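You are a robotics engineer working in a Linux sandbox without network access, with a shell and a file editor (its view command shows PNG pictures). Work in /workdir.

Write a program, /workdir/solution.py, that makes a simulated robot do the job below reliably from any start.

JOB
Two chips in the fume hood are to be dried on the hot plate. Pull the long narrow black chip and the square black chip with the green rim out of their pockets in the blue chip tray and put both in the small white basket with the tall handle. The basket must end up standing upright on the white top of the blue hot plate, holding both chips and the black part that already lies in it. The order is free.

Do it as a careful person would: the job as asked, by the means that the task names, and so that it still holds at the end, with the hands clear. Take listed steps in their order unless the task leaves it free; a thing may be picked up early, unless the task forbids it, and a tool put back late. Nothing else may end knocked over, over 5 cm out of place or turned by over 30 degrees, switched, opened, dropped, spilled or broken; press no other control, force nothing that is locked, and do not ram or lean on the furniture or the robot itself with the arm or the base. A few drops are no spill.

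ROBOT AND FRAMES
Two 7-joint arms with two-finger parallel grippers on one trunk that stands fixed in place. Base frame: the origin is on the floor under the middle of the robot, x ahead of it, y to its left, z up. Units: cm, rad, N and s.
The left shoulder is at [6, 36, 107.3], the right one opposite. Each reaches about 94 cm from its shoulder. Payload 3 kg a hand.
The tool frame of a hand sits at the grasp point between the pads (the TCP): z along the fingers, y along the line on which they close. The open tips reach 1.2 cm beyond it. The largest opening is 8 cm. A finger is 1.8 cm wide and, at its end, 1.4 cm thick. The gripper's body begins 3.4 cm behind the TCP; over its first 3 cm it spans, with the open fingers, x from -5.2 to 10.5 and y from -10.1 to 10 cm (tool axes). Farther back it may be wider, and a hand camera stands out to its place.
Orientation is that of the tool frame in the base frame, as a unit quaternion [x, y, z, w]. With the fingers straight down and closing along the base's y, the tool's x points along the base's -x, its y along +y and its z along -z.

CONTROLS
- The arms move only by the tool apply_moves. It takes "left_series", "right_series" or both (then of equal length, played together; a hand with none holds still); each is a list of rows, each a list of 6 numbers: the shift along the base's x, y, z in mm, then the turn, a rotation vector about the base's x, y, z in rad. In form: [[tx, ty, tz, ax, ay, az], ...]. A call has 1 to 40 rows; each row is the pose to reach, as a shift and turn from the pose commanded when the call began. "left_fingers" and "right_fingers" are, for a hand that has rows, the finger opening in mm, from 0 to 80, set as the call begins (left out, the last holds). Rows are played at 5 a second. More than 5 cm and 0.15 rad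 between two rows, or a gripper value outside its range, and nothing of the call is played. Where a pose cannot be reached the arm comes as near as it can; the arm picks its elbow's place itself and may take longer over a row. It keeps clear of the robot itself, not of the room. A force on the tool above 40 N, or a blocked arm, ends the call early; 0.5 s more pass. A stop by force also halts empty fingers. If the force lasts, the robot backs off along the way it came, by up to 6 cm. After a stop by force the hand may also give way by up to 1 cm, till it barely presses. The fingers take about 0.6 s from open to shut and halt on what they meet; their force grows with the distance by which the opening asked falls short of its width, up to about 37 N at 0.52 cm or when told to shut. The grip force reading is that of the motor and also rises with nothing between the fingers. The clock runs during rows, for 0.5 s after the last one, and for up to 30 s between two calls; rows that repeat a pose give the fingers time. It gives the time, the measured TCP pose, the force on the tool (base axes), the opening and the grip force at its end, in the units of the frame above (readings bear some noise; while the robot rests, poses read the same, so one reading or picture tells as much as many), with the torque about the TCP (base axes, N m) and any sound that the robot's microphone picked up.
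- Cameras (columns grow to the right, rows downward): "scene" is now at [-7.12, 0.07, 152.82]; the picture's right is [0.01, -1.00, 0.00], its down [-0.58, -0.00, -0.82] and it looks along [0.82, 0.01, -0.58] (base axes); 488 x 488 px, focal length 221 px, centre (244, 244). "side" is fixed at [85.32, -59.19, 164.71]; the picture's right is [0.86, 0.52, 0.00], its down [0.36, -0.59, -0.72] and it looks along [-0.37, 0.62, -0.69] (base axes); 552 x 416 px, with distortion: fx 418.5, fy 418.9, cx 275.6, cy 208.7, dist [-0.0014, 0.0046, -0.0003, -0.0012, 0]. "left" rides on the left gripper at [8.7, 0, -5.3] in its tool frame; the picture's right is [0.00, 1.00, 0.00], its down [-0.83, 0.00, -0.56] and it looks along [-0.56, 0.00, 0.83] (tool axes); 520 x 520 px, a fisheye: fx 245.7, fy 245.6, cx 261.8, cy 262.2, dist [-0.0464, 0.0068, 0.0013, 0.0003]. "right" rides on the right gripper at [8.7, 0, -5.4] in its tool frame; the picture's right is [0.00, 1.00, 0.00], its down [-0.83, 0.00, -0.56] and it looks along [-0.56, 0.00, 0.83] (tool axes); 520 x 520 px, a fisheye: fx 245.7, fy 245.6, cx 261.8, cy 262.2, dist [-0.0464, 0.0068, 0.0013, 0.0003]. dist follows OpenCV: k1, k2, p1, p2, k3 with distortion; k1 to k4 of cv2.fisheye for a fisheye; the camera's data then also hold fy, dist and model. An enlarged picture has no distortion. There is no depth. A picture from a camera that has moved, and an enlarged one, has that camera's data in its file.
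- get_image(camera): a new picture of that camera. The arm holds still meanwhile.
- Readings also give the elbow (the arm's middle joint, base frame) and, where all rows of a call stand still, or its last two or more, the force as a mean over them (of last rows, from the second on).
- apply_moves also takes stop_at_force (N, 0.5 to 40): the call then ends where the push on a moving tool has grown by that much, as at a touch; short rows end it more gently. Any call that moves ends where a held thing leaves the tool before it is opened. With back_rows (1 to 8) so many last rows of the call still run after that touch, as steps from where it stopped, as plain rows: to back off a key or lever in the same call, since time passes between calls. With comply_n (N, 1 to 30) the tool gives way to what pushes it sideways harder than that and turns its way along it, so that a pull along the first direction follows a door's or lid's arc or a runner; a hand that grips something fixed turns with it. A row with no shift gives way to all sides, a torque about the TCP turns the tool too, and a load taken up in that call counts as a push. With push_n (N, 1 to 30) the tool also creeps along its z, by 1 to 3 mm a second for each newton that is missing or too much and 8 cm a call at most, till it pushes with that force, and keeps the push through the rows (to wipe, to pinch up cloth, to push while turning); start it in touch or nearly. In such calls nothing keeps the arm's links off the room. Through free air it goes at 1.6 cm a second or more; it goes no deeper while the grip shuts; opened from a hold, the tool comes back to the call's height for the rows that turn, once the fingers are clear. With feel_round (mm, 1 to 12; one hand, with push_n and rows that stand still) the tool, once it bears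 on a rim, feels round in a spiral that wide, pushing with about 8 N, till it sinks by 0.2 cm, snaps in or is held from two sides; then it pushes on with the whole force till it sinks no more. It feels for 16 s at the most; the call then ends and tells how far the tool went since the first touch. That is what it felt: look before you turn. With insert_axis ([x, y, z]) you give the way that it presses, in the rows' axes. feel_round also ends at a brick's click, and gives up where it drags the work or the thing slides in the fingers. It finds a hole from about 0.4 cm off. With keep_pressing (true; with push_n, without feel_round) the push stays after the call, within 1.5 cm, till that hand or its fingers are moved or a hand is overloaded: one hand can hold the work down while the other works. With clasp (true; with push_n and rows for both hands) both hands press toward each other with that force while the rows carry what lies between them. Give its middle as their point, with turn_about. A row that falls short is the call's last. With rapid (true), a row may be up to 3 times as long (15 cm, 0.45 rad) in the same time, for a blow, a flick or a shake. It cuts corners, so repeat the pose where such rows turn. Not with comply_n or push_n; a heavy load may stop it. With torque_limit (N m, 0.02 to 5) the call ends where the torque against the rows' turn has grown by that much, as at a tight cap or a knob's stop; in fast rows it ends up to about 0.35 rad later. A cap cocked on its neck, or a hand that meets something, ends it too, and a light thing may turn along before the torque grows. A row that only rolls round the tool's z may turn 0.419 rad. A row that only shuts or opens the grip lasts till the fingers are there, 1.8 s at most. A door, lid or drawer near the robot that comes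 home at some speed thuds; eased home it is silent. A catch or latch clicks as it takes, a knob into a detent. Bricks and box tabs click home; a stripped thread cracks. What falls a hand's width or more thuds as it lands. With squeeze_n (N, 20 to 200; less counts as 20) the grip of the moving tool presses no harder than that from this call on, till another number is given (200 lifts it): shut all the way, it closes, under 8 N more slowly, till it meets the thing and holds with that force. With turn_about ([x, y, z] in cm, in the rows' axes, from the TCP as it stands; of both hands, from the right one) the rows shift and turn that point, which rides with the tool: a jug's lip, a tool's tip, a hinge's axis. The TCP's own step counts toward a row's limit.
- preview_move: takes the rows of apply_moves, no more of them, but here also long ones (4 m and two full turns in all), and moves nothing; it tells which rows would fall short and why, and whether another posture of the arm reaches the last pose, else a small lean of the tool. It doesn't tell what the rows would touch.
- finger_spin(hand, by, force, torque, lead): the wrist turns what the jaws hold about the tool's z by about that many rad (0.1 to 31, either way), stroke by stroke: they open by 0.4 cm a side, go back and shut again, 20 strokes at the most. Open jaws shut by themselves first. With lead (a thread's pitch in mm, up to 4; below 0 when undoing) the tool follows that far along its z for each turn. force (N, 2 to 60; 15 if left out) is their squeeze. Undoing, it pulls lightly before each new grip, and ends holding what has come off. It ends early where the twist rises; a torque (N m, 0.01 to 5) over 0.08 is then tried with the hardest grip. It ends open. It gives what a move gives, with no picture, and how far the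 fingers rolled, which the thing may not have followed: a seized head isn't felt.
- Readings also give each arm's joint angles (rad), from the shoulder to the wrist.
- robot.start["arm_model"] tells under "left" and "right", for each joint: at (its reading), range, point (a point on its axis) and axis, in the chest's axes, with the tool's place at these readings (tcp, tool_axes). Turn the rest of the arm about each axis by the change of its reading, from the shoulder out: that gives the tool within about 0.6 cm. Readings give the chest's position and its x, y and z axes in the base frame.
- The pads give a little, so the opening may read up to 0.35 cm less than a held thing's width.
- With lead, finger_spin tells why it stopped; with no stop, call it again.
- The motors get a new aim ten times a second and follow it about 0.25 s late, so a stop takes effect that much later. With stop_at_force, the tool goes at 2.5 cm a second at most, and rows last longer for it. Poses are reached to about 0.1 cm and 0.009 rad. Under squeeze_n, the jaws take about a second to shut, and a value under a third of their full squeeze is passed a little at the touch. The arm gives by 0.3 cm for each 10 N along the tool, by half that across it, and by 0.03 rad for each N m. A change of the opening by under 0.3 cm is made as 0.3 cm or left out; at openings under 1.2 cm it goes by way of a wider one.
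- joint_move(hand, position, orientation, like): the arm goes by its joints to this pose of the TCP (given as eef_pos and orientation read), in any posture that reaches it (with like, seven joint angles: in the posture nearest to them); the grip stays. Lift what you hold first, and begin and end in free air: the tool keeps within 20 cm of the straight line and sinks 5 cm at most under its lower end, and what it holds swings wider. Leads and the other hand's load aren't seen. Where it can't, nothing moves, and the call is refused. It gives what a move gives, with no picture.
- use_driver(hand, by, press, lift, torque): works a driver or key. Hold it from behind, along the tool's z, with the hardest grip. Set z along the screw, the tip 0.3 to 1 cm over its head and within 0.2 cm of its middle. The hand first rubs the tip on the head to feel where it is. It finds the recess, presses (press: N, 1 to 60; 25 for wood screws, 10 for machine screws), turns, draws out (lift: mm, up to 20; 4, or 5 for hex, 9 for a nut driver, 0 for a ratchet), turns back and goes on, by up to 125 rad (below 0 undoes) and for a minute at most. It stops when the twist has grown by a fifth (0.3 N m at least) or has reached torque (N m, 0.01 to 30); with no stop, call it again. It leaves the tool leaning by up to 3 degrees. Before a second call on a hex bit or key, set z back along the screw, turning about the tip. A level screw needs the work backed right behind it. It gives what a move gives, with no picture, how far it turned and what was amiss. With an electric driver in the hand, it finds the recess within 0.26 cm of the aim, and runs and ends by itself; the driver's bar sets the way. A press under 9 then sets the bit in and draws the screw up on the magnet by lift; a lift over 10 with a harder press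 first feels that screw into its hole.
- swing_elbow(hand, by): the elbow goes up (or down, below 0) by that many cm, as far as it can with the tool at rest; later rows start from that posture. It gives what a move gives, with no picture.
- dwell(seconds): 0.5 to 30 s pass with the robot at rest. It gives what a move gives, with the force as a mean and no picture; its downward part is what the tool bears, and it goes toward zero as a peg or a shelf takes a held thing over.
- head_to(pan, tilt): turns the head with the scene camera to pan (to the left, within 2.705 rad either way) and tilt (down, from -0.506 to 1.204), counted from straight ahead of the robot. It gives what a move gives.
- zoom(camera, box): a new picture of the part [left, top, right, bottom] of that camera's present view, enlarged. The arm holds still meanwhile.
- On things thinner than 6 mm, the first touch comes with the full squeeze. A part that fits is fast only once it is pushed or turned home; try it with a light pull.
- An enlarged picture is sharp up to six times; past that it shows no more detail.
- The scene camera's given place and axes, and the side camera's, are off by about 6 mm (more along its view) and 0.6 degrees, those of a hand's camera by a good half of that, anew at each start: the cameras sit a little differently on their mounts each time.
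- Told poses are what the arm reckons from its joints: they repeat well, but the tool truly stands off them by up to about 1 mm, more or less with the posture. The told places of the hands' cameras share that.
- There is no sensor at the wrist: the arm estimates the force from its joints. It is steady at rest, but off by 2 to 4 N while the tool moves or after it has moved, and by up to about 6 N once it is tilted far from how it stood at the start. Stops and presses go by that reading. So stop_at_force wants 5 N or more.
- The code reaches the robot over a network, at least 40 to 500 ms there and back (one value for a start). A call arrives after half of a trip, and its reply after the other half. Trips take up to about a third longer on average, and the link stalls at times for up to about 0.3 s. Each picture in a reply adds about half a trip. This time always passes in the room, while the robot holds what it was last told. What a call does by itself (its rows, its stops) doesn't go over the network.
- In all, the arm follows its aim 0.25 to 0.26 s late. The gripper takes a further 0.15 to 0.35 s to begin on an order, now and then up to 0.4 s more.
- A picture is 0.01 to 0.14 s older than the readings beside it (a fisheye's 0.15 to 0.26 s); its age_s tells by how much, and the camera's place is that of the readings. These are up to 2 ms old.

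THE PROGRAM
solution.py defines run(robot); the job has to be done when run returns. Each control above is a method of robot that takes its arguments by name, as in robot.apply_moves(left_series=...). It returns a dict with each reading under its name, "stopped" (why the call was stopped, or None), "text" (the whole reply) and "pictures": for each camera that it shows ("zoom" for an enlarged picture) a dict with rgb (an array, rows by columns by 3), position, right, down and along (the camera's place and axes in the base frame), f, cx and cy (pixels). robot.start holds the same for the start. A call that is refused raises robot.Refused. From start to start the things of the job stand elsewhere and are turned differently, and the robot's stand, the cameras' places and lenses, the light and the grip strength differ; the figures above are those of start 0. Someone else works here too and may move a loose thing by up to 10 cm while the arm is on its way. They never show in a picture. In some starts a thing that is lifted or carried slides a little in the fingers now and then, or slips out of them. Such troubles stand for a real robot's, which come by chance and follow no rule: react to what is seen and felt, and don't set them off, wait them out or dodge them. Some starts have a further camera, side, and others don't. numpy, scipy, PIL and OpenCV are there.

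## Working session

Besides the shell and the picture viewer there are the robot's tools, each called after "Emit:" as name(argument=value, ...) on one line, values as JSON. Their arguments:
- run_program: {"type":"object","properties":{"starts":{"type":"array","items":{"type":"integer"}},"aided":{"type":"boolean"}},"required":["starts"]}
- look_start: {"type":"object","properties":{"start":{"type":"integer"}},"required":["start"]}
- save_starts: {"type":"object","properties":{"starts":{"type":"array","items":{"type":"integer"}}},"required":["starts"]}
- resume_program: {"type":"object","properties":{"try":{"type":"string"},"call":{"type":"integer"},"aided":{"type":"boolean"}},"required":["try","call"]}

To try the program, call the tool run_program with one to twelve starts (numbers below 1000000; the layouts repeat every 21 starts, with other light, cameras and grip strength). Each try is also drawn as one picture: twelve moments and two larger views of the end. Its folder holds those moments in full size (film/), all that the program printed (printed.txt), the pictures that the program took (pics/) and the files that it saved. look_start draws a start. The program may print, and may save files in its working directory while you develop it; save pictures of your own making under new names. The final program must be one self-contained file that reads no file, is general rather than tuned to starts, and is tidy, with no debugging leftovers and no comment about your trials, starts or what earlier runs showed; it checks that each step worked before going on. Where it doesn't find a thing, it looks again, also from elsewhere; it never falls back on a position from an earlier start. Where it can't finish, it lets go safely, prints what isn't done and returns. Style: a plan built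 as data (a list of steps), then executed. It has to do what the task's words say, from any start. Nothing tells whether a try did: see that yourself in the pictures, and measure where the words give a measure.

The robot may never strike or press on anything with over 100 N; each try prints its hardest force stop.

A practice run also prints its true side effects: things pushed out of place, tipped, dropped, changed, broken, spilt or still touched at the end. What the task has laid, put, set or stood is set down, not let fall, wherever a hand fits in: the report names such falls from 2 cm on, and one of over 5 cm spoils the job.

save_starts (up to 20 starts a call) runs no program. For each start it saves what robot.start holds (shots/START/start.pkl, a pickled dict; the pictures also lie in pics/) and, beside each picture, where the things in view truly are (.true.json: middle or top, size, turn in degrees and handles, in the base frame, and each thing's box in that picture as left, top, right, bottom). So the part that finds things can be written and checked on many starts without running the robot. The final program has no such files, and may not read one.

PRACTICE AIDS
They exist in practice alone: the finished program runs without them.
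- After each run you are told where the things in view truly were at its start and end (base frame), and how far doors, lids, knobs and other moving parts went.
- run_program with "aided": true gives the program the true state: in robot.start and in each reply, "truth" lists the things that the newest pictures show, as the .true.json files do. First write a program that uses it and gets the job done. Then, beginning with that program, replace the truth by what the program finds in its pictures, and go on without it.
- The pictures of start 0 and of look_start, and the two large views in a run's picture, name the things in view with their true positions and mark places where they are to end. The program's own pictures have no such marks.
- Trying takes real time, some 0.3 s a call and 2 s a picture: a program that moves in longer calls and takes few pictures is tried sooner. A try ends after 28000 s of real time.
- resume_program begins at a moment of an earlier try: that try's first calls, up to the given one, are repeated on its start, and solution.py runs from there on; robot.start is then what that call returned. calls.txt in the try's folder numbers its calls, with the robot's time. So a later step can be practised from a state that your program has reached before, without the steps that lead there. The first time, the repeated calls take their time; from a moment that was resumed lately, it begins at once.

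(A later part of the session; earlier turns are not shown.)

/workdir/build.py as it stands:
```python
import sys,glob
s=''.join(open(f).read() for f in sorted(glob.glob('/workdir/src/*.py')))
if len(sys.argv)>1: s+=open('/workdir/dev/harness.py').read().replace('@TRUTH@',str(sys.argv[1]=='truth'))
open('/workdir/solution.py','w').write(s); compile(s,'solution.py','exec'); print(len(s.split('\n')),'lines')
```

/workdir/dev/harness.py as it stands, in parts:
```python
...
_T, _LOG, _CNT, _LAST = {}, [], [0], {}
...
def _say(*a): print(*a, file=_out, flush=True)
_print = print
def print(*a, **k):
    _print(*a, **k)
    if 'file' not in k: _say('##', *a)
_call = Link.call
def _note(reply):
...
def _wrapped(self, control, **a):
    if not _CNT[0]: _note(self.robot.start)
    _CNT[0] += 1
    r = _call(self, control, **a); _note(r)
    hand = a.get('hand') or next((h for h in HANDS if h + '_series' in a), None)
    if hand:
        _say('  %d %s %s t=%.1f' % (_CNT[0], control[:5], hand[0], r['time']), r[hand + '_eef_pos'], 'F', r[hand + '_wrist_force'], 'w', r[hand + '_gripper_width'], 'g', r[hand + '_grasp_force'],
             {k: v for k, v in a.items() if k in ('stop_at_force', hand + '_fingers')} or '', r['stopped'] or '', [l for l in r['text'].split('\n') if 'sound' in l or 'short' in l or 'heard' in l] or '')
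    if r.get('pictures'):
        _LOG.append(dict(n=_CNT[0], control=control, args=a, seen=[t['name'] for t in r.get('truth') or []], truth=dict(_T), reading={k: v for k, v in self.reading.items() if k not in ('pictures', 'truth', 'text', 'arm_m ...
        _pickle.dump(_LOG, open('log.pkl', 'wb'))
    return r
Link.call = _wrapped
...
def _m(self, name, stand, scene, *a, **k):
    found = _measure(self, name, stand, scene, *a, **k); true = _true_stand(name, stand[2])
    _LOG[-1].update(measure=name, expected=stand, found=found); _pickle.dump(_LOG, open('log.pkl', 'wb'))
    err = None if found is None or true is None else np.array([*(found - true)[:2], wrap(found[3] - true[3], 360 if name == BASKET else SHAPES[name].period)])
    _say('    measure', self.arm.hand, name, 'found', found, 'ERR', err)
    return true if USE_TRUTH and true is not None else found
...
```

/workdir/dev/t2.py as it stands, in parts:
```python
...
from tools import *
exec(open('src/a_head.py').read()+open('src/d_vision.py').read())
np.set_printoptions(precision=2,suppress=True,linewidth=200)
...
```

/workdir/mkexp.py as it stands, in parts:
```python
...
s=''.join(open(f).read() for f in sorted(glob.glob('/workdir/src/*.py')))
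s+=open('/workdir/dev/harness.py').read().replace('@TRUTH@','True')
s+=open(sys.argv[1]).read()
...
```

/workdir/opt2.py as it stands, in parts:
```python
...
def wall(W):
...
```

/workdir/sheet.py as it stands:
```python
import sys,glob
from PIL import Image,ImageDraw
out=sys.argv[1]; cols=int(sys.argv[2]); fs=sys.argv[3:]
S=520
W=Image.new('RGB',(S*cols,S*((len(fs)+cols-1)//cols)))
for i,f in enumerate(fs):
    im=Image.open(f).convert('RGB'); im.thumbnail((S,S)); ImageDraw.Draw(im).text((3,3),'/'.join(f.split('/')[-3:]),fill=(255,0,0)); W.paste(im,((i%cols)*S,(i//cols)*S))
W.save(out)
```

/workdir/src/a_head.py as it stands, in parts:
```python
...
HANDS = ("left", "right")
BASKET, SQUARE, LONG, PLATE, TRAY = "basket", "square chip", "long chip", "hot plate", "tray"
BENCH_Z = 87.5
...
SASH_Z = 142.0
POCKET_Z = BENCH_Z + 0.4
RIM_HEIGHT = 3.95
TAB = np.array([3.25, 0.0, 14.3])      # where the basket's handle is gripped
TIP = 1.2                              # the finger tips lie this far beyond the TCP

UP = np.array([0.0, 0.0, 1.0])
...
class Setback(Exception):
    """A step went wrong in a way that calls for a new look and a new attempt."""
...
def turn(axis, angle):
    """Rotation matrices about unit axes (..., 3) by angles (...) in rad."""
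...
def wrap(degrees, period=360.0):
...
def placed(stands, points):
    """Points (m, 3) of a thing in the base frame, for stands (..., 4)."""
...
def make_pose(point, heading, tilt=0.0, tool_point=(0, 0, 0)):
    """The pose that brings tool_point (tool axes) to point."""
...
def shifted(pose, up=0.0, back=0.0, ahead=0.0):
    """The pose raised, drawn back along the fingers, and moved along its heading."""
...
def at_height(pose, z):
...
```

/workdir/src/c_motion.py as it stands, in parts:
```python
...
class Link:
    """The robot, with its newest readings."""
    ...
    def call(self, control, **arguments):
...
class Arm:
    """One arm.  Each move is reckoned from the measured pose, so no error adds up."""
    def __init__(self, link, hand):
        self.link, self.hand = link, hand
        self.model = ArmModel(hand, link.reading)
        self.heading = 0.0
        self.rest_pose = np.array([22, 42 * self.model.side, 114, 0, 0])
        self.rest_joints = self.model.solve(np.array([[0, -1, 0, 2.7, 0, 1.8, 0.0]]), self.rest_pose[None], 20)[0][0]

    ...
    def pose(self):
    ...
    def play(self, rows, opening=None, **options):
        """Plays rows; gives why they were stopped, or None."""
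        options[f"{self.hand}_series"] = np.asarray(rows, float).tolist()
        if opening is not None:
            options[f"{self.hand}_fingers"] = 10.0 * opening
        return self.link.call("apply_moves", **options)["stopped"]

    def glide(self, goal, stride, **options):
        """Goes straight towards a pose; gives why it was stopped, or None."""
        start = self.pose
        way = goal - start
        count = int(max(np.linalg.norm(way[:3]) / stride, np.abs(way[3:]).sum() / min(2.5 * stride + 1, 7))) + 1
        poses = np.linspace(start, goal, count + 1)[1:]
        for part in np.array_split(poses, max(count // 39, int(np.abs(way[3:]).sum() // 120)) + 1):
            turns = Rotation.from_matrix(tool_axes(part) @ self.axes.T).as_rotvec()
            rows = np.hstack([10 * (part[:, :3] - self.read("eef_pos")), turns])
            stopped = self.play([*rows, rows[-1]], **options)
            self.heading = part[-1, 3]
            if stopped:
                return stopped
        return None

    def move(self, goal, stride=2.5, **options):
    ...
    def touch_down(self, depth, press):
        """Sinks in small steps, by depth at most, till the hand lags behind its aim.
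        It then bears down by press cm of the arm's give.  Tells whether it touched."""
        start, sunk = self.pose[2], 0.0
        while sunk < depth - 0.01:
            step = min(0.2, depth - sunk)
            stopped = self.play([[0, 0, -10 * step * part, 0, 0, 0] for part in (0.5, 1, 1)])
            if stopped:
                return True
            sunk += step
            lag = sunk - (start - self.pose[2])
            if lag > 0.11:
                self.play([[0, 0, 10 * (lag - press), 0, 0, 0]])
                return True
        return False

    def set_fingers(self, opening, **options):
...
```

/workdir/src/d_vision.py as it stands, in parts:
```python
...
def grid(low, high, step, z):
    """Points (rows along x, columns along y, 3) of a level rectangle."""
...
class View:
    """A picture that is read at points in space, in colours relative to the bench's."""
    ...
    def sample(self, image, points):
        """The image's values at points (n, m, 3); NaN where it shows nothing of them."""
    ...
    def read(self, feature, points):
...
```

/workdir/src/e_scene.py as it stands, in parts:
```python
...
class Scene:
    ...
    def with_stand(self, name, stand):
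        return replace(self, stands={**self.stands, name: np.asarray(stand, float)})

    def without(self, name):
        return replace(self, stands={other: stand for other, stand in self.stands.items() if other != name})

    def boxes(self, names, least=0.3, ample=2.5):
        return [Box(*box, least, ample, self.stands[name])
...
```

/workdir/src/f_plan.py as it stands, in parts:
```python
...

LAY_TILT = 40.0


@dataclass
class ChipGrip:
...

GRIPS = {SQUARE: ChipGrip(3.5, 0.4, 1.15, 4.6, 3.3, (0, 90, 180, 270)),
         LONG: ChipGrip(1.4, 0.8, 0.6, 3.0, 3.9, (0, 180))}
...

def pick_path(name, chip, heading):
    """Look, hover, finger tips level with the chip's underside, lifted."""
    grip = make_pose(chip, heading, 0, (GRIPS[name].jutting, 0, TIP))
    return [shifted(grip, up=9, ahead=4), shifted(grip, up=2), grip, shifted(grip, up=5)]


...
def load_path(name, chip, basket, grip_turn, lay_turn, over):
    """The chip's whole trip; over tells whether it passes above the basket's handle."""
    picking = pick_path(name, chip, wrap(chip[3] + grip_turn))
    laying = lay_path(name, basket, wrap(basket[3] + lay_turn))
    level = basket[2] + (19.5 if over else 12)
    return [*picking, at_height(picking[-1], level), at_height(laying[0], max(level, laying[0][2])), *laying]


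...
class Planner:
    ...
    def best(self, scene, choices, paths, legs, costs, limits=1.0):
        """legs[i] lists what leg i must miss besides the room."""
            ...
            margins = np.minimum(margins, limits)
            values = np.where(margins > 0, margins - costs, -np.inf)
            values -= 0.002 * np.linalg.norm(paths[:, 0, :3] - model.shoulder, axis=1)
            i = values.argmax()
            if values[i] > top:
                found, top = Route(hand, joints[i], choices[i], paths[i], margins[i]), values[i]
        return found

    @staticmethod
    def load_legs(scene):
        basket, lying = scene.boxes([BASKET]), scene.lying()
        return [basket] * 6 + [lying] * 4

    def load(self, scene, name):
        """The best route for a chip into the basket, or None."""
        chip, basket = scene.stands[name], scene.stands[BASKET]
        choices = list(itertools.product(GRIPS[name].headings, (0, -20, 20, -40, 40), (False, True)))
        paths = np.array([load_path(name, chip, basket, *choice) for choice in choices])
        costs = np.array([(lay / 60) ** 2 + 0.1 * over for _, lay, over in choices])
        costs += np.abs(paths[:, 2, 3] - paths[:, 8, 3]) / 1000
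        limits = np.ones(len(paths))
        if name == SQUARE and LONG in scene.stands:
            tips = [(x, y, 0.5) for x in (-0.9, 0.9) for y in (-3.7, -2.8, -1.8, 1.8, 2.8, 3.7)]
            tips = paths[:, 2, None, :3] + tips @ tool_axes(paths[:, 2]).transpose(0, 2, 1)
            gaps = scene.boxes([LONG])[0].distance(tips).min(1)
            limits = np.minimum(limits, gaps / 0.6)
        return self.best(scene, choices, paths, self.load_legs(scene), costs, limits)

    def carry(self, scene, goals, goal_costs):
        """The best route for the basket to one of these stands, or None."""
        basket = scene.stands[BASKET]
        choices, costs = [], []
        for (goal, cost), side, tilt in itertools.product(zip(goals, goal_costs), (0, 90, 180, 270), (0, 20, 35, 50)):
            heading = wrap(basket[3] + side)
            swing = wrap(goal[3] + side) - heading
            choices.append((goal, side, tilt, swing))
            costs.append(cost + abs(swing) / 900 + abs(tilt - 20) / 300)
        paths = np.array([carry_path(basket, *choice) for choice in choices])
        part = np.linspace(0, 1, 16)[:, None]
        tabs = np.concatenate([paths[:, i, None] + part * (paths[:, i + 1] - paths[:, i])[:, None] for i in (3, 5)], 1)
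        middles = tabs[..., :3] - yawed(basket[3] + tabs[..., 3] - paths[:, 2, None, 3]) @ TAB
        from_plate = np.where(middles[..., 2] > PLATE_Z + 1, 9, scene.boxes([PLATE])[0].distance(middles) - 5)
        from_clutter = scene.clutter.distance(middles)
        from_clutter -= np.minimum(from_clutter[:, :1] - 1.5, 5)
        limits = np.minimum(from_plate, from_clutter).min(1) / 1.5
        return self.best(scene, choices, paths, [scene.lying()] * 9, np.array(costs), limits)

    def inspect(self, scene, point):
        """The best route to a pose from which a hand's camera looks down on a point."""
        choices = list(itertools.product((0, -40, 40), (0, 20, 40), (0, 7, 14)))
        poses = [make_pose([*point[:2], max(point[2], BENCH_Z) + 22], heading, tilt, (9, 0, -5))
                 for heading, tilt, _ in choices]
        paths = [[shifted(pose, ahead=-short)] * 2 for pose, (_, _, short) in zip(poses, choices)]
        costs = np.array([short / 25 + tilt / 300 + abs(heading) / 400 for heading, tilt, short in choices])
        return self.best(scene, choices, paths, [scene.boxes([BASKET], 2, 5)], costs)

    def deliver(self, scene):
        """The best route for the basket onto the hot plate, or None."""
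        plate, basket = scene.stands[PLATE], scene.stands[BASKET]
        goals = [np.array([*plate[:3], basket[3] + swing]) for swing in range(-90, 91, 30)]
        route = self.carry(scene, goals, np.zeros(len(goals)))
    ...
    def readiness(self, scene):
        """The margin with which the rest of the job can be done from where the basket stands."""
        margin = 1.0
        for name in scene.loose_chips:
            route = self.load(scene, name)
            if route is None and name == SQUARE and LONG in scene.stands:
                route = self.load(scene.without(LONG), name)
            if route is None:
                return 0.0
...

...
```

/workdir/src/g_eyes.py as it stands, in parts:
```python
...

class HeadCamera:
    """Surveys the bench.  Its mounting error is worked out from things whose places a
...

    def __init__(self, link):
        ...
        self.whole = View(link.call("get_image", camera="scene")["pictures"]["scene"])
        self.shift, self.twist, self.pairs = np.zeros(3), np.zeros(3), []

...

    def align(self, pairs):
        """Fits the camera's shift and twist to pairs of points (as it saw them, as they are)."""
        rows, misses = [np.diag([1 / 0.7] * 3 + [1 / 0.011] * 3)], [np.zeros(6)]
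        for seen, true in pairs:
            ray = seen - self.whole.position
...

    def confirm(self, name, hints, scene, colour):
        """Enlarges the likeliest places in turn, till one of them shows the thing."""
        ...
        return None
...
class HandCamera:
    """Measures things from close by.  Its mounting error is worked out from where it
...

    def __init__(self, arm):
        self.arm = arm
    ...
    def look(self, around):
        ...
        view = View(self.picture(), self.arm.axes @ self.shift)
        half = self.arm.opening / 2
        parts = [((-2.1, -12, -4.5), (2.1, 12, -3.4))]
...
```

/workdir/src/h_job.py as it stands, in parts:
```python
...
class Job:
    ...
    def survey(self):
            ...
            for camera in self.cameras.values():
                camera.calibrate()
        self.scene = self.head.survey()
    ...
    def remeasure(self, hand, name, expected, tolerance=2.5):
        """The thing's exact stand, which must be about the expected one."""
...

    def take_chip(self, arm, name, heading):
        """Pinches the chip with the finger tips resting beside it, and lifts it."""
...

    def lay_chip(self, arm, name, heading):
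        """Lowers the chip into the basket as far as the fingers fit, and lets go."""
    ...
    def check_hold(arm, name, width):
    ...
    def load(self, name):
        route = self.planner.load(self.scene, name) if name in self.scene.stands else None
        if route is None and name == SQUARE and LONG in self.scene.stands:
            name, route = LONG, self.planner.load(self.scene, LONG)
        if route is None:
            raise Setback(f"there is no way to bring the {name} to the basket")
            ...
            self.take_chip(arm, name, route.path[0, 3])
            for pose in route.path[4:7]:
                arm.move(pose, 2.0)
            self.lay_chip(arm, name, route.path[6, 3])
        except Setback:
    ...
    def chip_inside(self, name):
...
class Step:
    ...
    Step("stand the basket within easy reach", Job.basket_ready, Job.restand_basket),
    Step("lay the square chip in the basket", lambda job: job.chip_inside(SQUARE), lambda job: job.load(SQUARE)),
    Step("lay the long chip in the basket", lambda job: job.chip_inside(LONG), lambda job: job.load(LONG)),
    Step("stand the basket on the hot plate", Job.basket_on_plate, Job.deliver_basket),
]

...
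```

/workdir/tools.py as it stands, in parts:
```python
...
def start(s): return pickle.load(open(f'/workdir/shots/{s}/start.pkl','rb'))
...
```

View /workdir/pics/a.png

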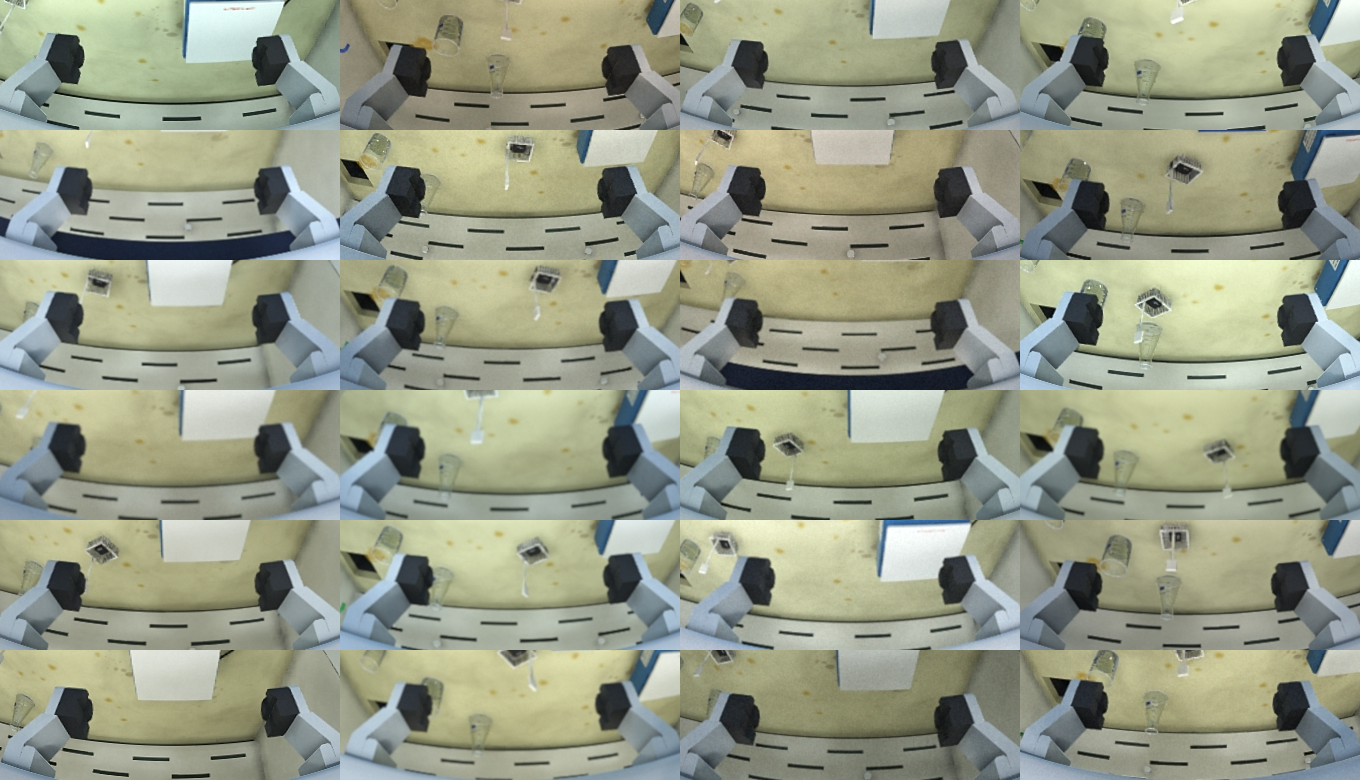

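```bash
cd /workdir; cat > dev/c2.py <<'E'
import sys,glob; sys.path.insert(0,'/workdir')
exec(''.join(open(f).read() for f in sorted(glob.glob('/workdir/src/*.py'))))
from tools import start,load
from PIL import Image
np.set_printoptions(precision=3,suppress=True,linewidth=200)
res=[];ims=[]
for s in range(21):
    st=start(s)
    for h in HANDS:
        v=View(st['pictures'][h]); A=Rotation.from_quat(st[h+'_orientation']).as_matrix()
        plane=grid((-4,-8),(4,8),0.05,0.3)
        g=v.sample(v.rgb.mean(2),st[h+'_eef_pos']+plane@A.T)
        g=g/np.nanmedian(g)
        row=[]
        dark=ndimage.binary_opening(g<0.58,np.ones((9,9)))
        for side in (-1,1):
            lab,n=ndimage.label(dark&(plane[...,1]*side>1.5))
            k=np.bincount(lab[lab>0]).argmax(); row+= [*plane[lab==k].mean(0)[:2],(lab==k).sum()*0.0025, np.median(g[lab==k])]
        res.append(row); ims.append(np.uint8(np.clip(np.nan_to_num(np.dstack([g*150,g*150,g*150+dark*150])),0,255)))
res=np.array(res); print(res[:12]); print(res.mean(0),res.std(0),res.min(0),res.max(0),sep='\n')
Image.fromarray(np.vstack([np.hstack(ims[i:i+6]) for i in range(0,42,6)])).resize((1440,840)).save('pics/a.png')
E
python3 dev/c2.py; python3 sheet.py pics/s1.png 4 runs/010_start42/pics/008_left.png runs/010_start42/pics/009_right.png runs/013_start43/pics/00[89]_*t.png
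```

```text
[[ 0.053 -4.733  5.577  0.269 -0.029  4.281  5.46   0.262]
 [-1.191 -4.767  7.538  0.255 -1.171  5.265  7.65   0.278]
 [-0.474 -4.597  5.643  0.304 -0.443  4.356  5.535  0.314]
 [-0.431 -4.669  6.605  0.252 -0.15   4.603  5.855  0.274]
 [ 0.018 -4.179  4.867  0.324 -0.002  4.436  5.027  0.34 ]
 [-0.396 -4.876  6.703  0.242 -0.372  4.719  6.615  0.266]
 [-0.171 -4.667  5.808  0.264 -0.299  4.443  6.28   0.289]
 [-1.627 -5.028  8.115  0.233 -1.055  5.027  9.638  0.244]
 [ 0.039 -4.712  5.6    0.345  0.047  4.264  5.505  0.276]
 [-0.731 -4.995  6.945  0.276 -0.826  4.926  7.192  0.287]
 [-0.463 -4.865  6.048  0.319 -0.456  4.361  5.728  0.329]
 [-0.078 -4.869  6.535  0.234 -0.104  4.652  6.345  0.282]]
[-0.32  -4.669  6.08   0.28  -0.302  4.584  6.202  0.288]
[0.475 0.307 1.02  0.031 0.432 0.331 1.258 0.027]
[-1.627 -5.382  4.633  0.232 -1.449  3.916  4.57   0.244]
[ 0.577 -4.079  8.678  0.345  0.568  5.265  9.928  0.352]
```

View /workdir/pics/a.png

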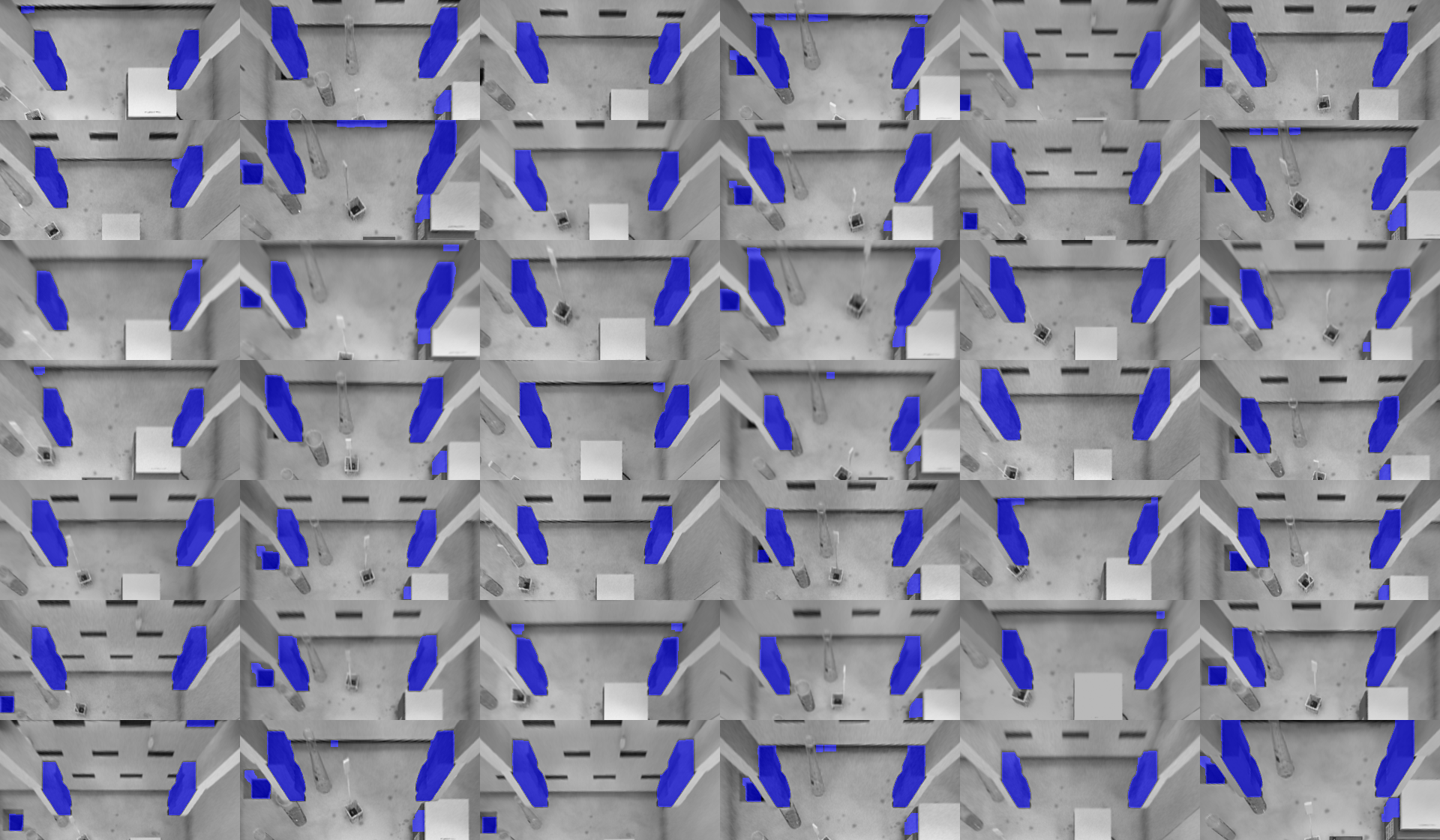

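View /workdir/pics/s1.png

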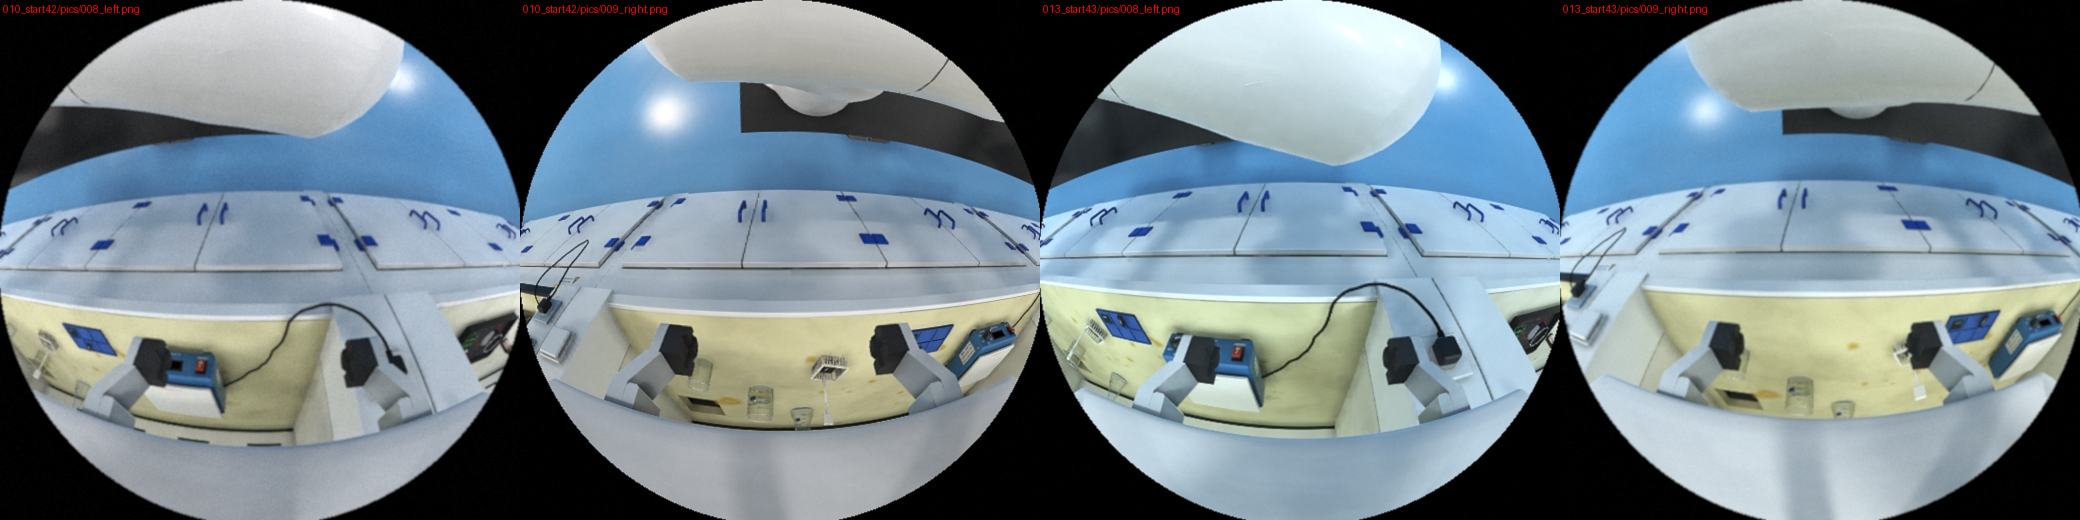

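```bash
cd /workdir; python3 - <<'E'
import re
def sub(f,a,b,n=1):
    s=open(f).read(); assert a in s,(f,a); open(f,'w').write(s.replace(a,b,n))
sub('src/a_head.py','TIP = 1.2                              # the finger tips lie this far beyond the TCP\n',
 'TIP = 1.23                             # the finger tips lie this far beyond the TCP\nPAD_CORNER = (0.87, 0.0, TIP)          # the lowest point of a tilted finger, in tool axes\n')
sub('src/a_head.py','POCKET_Z = BENCH_Z + 0.4\n','POCKET_Z = BENCH_Z + 0.4\nRIB_Z = BENCH_Z + 0.7\n')
f='src/c_motion.py'
sub(f,'        self.heading = 0.0\n','        self.heading = 0.0\n        self.give = 0.0     # how far the commanded pose lies below a hand that bears down\n')
sub(f,'''        return self.link.call("apply_moves", **options)["stopped"]
''','''        stopped = self.link.call("apply_moves", **options)["stopped"]
        if stopped:
            self.give = 0.0
        return stopped
''')
sub(f,'        start = self.pose\n        way','        start = shifted(self.pose, up=-self.give)\n        way')
sub(f,'''part[:, :3] - self.read("eef_pos")), turns])
''','''part[:, :3] - self.read("eef_pos") + self.give * UP), turns])
            self.give = 0.0
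''')
sub(f,'''                self.play([[0, 0, 10 * (lag - press), 0, 0, 0]])
''','''                self.give = max(press, 0)
                self.play(np.outer([0.5, 1, 1], [0, 0, 10 * (lag - press), 0, 0, 0]))
''')
f='src/f_plan.py'
sub(f,'LAY_TILT = 40.0\n','LAY_TILT = 40.0\nPINCH_TILT = 25.0\nPROP_SHIFT = 1.7       # brings the square chip\'s end, but not its middle, over its pocket\'s wall\n')
sub(f,'3.5, 0.4, 1.15, 4.6, 3.3','3.45, 0.4, 1.15, 4.3, 3.3')
sub(f,'''def pick_path(name, chip, heading):
    """Look, hover, finger tips level with the chip's underside, lifted."""
    grip = make_pose(chip, heading, 0, (GRIPS[name].jutting, 0, TIP))
    return [shifted(grip, up=9, ahead=4), shifted(grip, up=2), grip, shifted(grip, up=5)]
''','''def pinch_path(chip, heading):
    """Hover, and the pads' corners level with the chip's underside."""
    pinch = make_pose(chip, heading, PINCH_TILT, PAD_CORNER)
    return [shifted(pinch, up=2), pinch]


def pick_path(name, chip, heading):
    """Hover, finger tips level with the chip's underside, lifted."""
    grip = make_pose(chip, heading, 0, (GRIPS[name].jutting, 0, TIP))
    return [shifted(grip, up=2), grip, shifted(grip, up=5)]
''')
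sub(f,'''    picking = pick_path(name, chip, wrap(chip[3] + grip_turn))
''','''    heading = wrap(chip[3] + grip_turn)
    picking = pick_path(name, chip, heading)
    look = shifted(picking[1], up=9, ahead=4)
    if name == SQUARE:
        picking = pinch_path(chip, heading) + [shifted(pose, ahead=PROP_SHIFT) for pose in picking]
''')
sub(f,'return [*picking, at_height','return [look, *picking, at_height')
sub(f,'''    @staticmethod
    def load_legs(scene):
        basket, lying = scene.boxes([BASKET]), scene.lying()
        return [basket] * 6 + [lying] * 4

''','')
s=open(f).read()
a=s.index('        costs += np.abs(paths[:, 2, 3] - paths[:, 8, 3])'); b=s.index('    def carry(self')
s=s[:a]+'''        costs += np.abs(paths[:, 0, 3] - paths[:, -1, 3]) / 1000
        legs = [scene.boxes([BASKET])] * (paths.shape[1] - 5) + [scene.lying()] * 4
        return self.best(scene, choices, paths, legs, costs)

'''+s[b:]
s=s.replace('''            if route is None and name == SQUARE and LONG in scene.stands:
                route = self.load(scene.without(LONG), name)
''','')
open(f,'w').write(s)
sub('src/e_scene.py','''    def without(self, name):
        return replace(self, stands={other: stand for other, stand in self.stands.items() if other != name})

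''','')
f='src/g_eyes.py'
s=open(f).read()
a=s.index('    def align(self, pairs):'); b=s.index('    def confirm(')
s=s[:a]+'''    def align(self, pairs):
        self.shift, self.twist = mounting_error(self.whole.position, pairs, (0.7, 0.011), 0.25)

'''+s[b:]
s=s.replace('self.shift, self.twist, self.pairs = np.zeros(3), np.zeros(3), []','self.shift, self.twist = np.zeros(3), np.zeros(3)')
s=s.replace('''class HeadCamera:''','''def mounting_error(position, pairs, slack, precision):
    """The shift and twist of a camera that best explain pairs of points (as it saw them,
    as they are); slack tells how large both usually are, in cm and rad."""
    rows, misses = [np.diag(1 / np.repeat(slack, 3))], [np.zeros(6)]
    for seen, true in pairs:
        ray = seen - position
        across = (np.eye(3) - np.outer(ray, ray) / (ray @ ray)) / precision
        rows.append(across @ np.hstack([np.eye(3), -np.cross(np.eye(3), ray)]))
        misses.append(across @ (true - seen))
    return np.split(np.linalg.lstsq(np.vstack(rows), np.hstack(misses), rcond=None)[0], 2)


class HeadCamera:''')
a=s.index('''    def __init__(self, arm):'''); b=s.index('        half = self.arm.opening / 2')
s=s[:a]+'''    PADS = np.array([(0.0, -4.5, 0.3), (0.0, 4.5, 0.3)])     # the middles of their outlines, in tool axes
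    PAD_AREA = 3.0

    def __init__(self, arm):
        self.arm = arm
        self.shift, self.twist = np.zeros(3), np.zeros(3)
        self.brightest = 0.0
        self.calibrate(arm.link.reading["pictures"][arm.hand])

    def picture(self):
        picture = self.arm.link.call("get_image", camera=self.arm.hand)["pictures"][self.arm.hand]
        if self.arm.opening > 7.9:
            self.calibrate(picture)
        return picture

    def calibrate(self, picture):
        """The pads are what is dark in all pictures so far."""
        view, tcp, axes = View(picture), self.arm.read("eef_pos"), self.arm.axes
        step = 0.05
        plane = grid((-3, -7.5), (3, 7.5), step, 0) @ turn([0, 1, 0], 1.0)
        grey, points = view.rgb.mean(2), tcp + plane @ axes.T
        self.brightest = np.fmax(self.brightest, grey / np.nanmedian(view.sample(grey, points)))
        dark = ndimage.binary_opening(view.sample(self.brightest, points) < 0.62, np.ones((9, 9)))
        pairs = []
        for pad in self.PADS:
            labels, _ = ndimage.label(dark & (plane[..., 1] / pad[1] > 0.4))
            blob = plane[labels == np.bincount(labels[labels > 0], minlength=1).argmax()]
            if 0.65 < len(blob) * step ** 2 / self.PAD_AREA < 1.5:
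                pairs.append((blob.mean(0), pad))
        self.pairs = pairs
        self.shift, self.twist = mounting_error((view.position - tcp) @ axes, pairs, (0.4, 0.006), 0.03)

    def look(self, around):
        """A view without the hand in it, balanced on the bench round a point."""
        view = View(self.picture(), self.arm.axes @ self.shift, self.arm.axes @ self.twist)
'''+s[b:]
open(f,'w').write(s)
f='src/h_job.py'
sub(f,'camera.calibrate()','camera.picture()')
s=open(f).read()
a=s.index('    def take_chip('); b=s.index('    def lay_chip(')
s=s[:a]+'''    @staticmethod
    def stand_fingers(arm, hover, low, press):
        """Lowers the open fingers beside a chip till they stand on the tray or the bench."""
        arm.move(hover)
        arm.move(shifted(low, up=0.6), 0.5, stop_at_force=8)
        if not arm.touch_down(1.4, press):
            raise Setback("the fingers feel nothing beside the chip")

    def prop_up(self, arm, chip, heading):
        """The square chip stands only a millimetre proud of its pocket.  It is pinched with
        the pads' corners and laid with one end on the pocket's wall.  Gives its new stand."""
        grip = GRIPS[SQUARE]
        hover, low = pinch_path(chip, heading)
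        self.stand_fingers(arm, hover, low, 0.8)
        pinch = arm.pose
        if pinch[2] > low[2] - 0.15:
            arm.set_fingers(0, squeeze_n=20)
            self.check_hold(arm, SQUARE, grip.width)
            arm.move(shifted(pinch, up=0.65), 0.3)
            arm.move(shifted(pinch, up=0.5, ahead=PROP_SHIFT), 0.4)
            self.check_hold(arm, SQUARE, grip.width)
            chip = np.array([*placed([*chip[:3], heading], [(PROP_SHIFT, 0, 0)])[0], chip[3]])
        arm.move(shifted(arm.pose, up=0.05), 0.4, opening=grip.opening)
        arm.move(shifted(arm.pose, up=1.5), 0.8)
        return chip

    def take_chip(self, arm, name, heading):
        """Grips the chip with the finger tips just clear of the tray's ribs, and lifts it."""
        grip, expected = GRIPS[name], self.scene.stands[name]
        arm.set_fingers(grip.opening)
        chip = self.remeasure(arm.hand, name, expected)
        heading += chip[3] - expected[3]
        if name == SQUARE:
            chip = self.prop_up(arm, chip, heading)
        hover, low, lifted = pick_path(name, chip, heading)
        self.stand_fingers(arm, hover, low, -0.05)
        if BENCH_Z + 0.25 < arm.pose[2] - TIP < RIB_Z - 0.1:
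            arm.move(at_height(arm.pose, RIB_Z + TIP + 0.1))
        arm.set_fingers(0, squeeze_n=20)
        self.check_hold(arm, name, grip.width)
        arm.move(shifted(arm.pose, up=1.2), 0.3)
        arm.move(lifted, 1.2)
        self.check_hold(arm, name, grip.width)

'''+s[b:]
s=s.replace('''        if route is None and name == SQUARE and LONG in self.scene.stands:
            name, route = LONG, self.planner.load(self.scene, LONG)
''','')
s=s.replace('route.path[4:7]','route.path[-7:-4]').replace('route.path[6, 3]','route.path[-1, 3]')
s=s.replace('''    Step("lay the square chip in the basket", lambda job: job.chip_inside(SQUARE), lambda job: job.load(SQUARE)),
    Step("lay the long chip in the basket", lambda job: job.chip_inside(LONG), lambda job: job.load(LONG)),
''','''    Step("lay the long chip in the basket", lambda job: job.chip_inside(LONG), lambda job: job.load(LONG)),
    Step("lay the square chip in the basket", lambda job: job.chip_inside(SQUARE), lambda job: job.load(SQUARE)),
''')
open(f,'w').write(s)
f='dev/harness.py'
s=open(f).read()
s=s.replace('''args=a, seen''','''args=a, pics=r['pictures'], seen''').replace('''        _pickle.dump(_LOG, open('log.pkl', 'wb'))
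    return r''','''        _dump()
    return r''').replace("_LOG[-1].update(measure=name, expected=stand, found=found); _pickle.dump(_LOG, open('log.pkl', 'wb'))","_LOG[-1].update(measure=name, expected=stand, found=found, stands=dict(scene.stands), extra=a, true=true); _dump()")
s=s.replace("_call = Link.call","def _dump(): _pickle.dump(_LOG[-1], open('p%03d.pkl' % _LOG[-1]['n'], 'wb'))\n_call = Link.call")
s=s.replace("    if not _CNT[0]: _note(self.robot.start)","    if not _CNT[0]: _note(self.robot.start); _pickle.dump(dict(self.robot.start), open('start.pkl', 'wb'))")
s=s.replace("    if 'file' not in k: _say('##', *a)","    if 'file' not in k: _say('##', *a)")
s=s.replace("    _print(*a, **k)\n","    if not str(a[0]).startswith('Step'): _print(*a, **k)\n")
open(f,'w').write(s)
E
cat > dev/c3.py <<'E'
import sys,glob; sys.path.insert(0,'/workdir')
exec(''.join(open(f).read() for f in sorted(glob.glob('/workdir/src/*.py'))))
from tools import start,load
np.set_printoptions(precision=3,suppress=True,linewidth=200)
class R: pass
res=[]
HandCamera.PAD_AREA=3.0
for s in range(21):
    r=R(); r.start=start(s); link=Link(r)
    for h in HANDS:
        c=HandCamera(Arm(link,h))
        if len(c.pairs)==2: res.append([*c.pairs[0][0],*c.pairs[1][0],*c.shift,*c.twist])
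        else: print('miss',s,h)
res=np.array(res); print(res.mean(0),res.std(0),sep='\n')
E
python3 dev/c3.py
```

```text
miss 5 left
miss 6 right
miss 7 right
miss 15 left
miss 19 left
miss 20 right
[ 0.096 -4.425  0.15   0.103  4.349  0.16   0.163  0.038  0.007 -0.001  0.     0.   ]
[0.304 0.3   0.473 0.295 0.298 0.46  0.861 0.168 0.35  0.006 0.001 0.004]
```

```bash
cd /workdir; sed -i 's/PADS = np.array(\[(0.0, -4.5, 0.3), (0.0, 4.5, 0.3)\])/PADS = np.array([(0.1, -4.39, 0.15), (0.1, 4.39, 0.15)])/' src/g_eyes.py
sed -i 's/^            if 0.65 < len(blob)/            self.area = len(blob) * step ** 2\n&/' src/g_eyes.py; sed -i 's/\*c.twist\]/*c.twist,c.area]/; s/print(.miss.,s,h)/print("miss",s,h,c.area)/' dev/c3.py; echo "print(np.sort(res[:,-1])); print(res[:,6:9].round(2).T)" >> dev/c3.py; python3 dev/c3.py; sed -i '/self.area = /d' src/g_eyes.py; python3 build.py truth
```

```text
miss 5 left 4.232500000000001
miss 6 right 4.917500000000001
miss 7 right 5.362500000000001
miss 15 left 5.4300000000000015
miss 19 left 4.985000000000001
miss 20 right 4.797500000000001
[ 0.096 -4.425  0.15   0.103  4.347  0.16   0.052  0.038 -0.005 -0.001 -0.     0.     3.164]
[0.304 0.3   0.473 0.295 0.302 0.46  0.848 0.164 0.339 0.006 0.001 0.004 0.361]
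[2.5   2.678 2.718 2.745 2.765 2.8   2.828 2.84  2.865 2.87  2.903 3.043 3.045 3.078 3.103 3.113 3.12  3.133 3.175 3.18  3.215 3.258 3.263 3.275 3.318 3.358 3.363 3.365 3.385 3.418 3.43  3.435 3.455
 3.61  3.798 4.473]
[[-0.27 -0.09  0.24 -0.23  3.55 -0.42 -0.19 -0.18 -0.27 -0.33 -0.61 -0.24 -0.41 -0.11 -0.34  0.09 -0.1  -0.22 -0.01 -0.31 -0.21 -0.53  0.18  0.6   0.31  0.31 -0.02 -0.14 -0.54 -0.47 -0.25  0.07
   3.19 -0.32 -0.11  0.23]
 [ 0.23 -0.21  0.11 -0.02 -0.05  0.07  0.1  -0.11  0.21  0.04  0.1   0.13  0.01  0.13 -0.29 -0.15  0.28 -0.21 -0.1   0.25  0.05 -0.12  0.19  0.33 -0.23  0.15  0.04  0.16  0.19  0.   -0.24  0.34
  -0.01 -0.02 -0.08  0.07]
 [-0.14  0.39 -0.18 -0.03  1.01  0.19 -0.07  0.37 -0.18  0.34  0.13 -0.12  0.22  0.14 -0.01 -0.26  0.19 -0.02 -0.44  0.45 -0.35  0.3  -0.33 -0.47 -0.39 -0.22 -0.21 -0.34 -0.2  -0.25 -0.12 -0.22
   0.76  0.41 -0.07 -0.43]]
1301 lines
```

Emit:
run_program(starts=[42,43], aided=true)

```text
start 42: the program ran to its end; ended at 250 s after 157 calls; force stops 0; side effects: none; picture: runs/017_start42/film.png
truly, at the start (base frame, cm): long chip middle [62.7, -7.2, 88.5], turned -35.0 degrees; dipping basket middle [65.6, -30.6, 95.2], turned -19.0 degrees; ball grid chip middle [57.5, -11.0, 88.1], turned -90.0 degrees; blue hot plate top top [70.0, 22.0, 97.0], turned -90.0 degrees; blue hot plate heat dial middle [56.7, 15.6, 92.2], turned to 0.0 degrees (shut 0.0, open 240.0); blue hot plate power switch middle [57.2, 29.4, 92.5], turned to -13.0 degrees (shut -13.0, open 13.0)
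truly, at the end (base frame, cm): long chip middle [70.0, 21.6, 99.2], turned -32.0 degrees; dipping basket middle [69.1, 22.4, 104.7], turned -18.0 degrees; ball grid chip middle [67.9, 23.8, 99.4], turned -16.0 degrees; blue hot plate top top [70.0, 22.0, 97.0], turned -90.0 degrees; blue hot plate plug middle [44.8, 62.4, 103.0], turned -90.0 degrees; blue hot plate cord middle [54.0, 48.3, 89.6]; blue hot plate power switch middle [57.2, 29.4, 92.5], turned to -13.0 degrees (shut -13.0, open 13.0)
truly, parts that move: blue hot plate heat dial turns from 0 (shut) to 240 (open) degrees: 0 at the start, 0 to 0 on the way, 0 at the end; blue hot plate power switch turns from -13 (shut) to 13 (open) degrees: -13 at the start, -13 to -13 on the way, -13 at the end; second fume hood right socket flap turns from 0 (shut) to 120 (open) degrees: 0 at the start, 0 to 0 on the way, 0 at the end
Done: the basket stands on the hot plate with both chips in it.

start 43: the program ran to its end; ended at 225 s after 161 calls; force stops 0; side effects: none; picture: runs/017_start43/film.png
truly, at the start (base frame, cm): long chip middle [51.5, -3.6, 88.6], turned -11.0 degrees; dipping basket middle [59.2, -21.6, 95.2], turned -151.0 degrees; ball grid chip middle [52.5, -11.0, 88.1], turned -90.0 degrees; blue hot plate top top [65.0, 22.0, 97.0], turned -90.0 degrees
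truly, at the end (base frame, cm): long chip middle [63.4, 21.7, 99.2], turned -125.0 degrees; dipping basket middle [62.1, 22.4, 104.7], turned -150.0 degrees; ball grid chip middle [60.7, 22.8, 99.0], turned -139.0 degrees; blue hot plate top top [65.0, 22.0, 97.0], turned -90.0 degrees; blue hot plate cord middle [49.0, 48.3, 89.6]; blue hot plate power switch middle [52.2, 29.4, 92.5], turned to -13.0 degrees (shut -13.0, open 13.0)
truly, parts that move: blue hot plate power switch turns from -13 (shut) to 13 (open) degrees: -13 at the start, -13 to -13 on the way, -13 at the end; blue hot plate heat dial turns from 0 (shut) to 240 (open) degrees: 0 at the start, 0 to 0 on the way, 0 at the end; second fume hood right socket flap turns from 0 (shut) to 120 (open) degrees: 0 at the start, 0 to 0 on the way, 0 at the end
Done: the basket stands on the hot plate with both chips in it.
```

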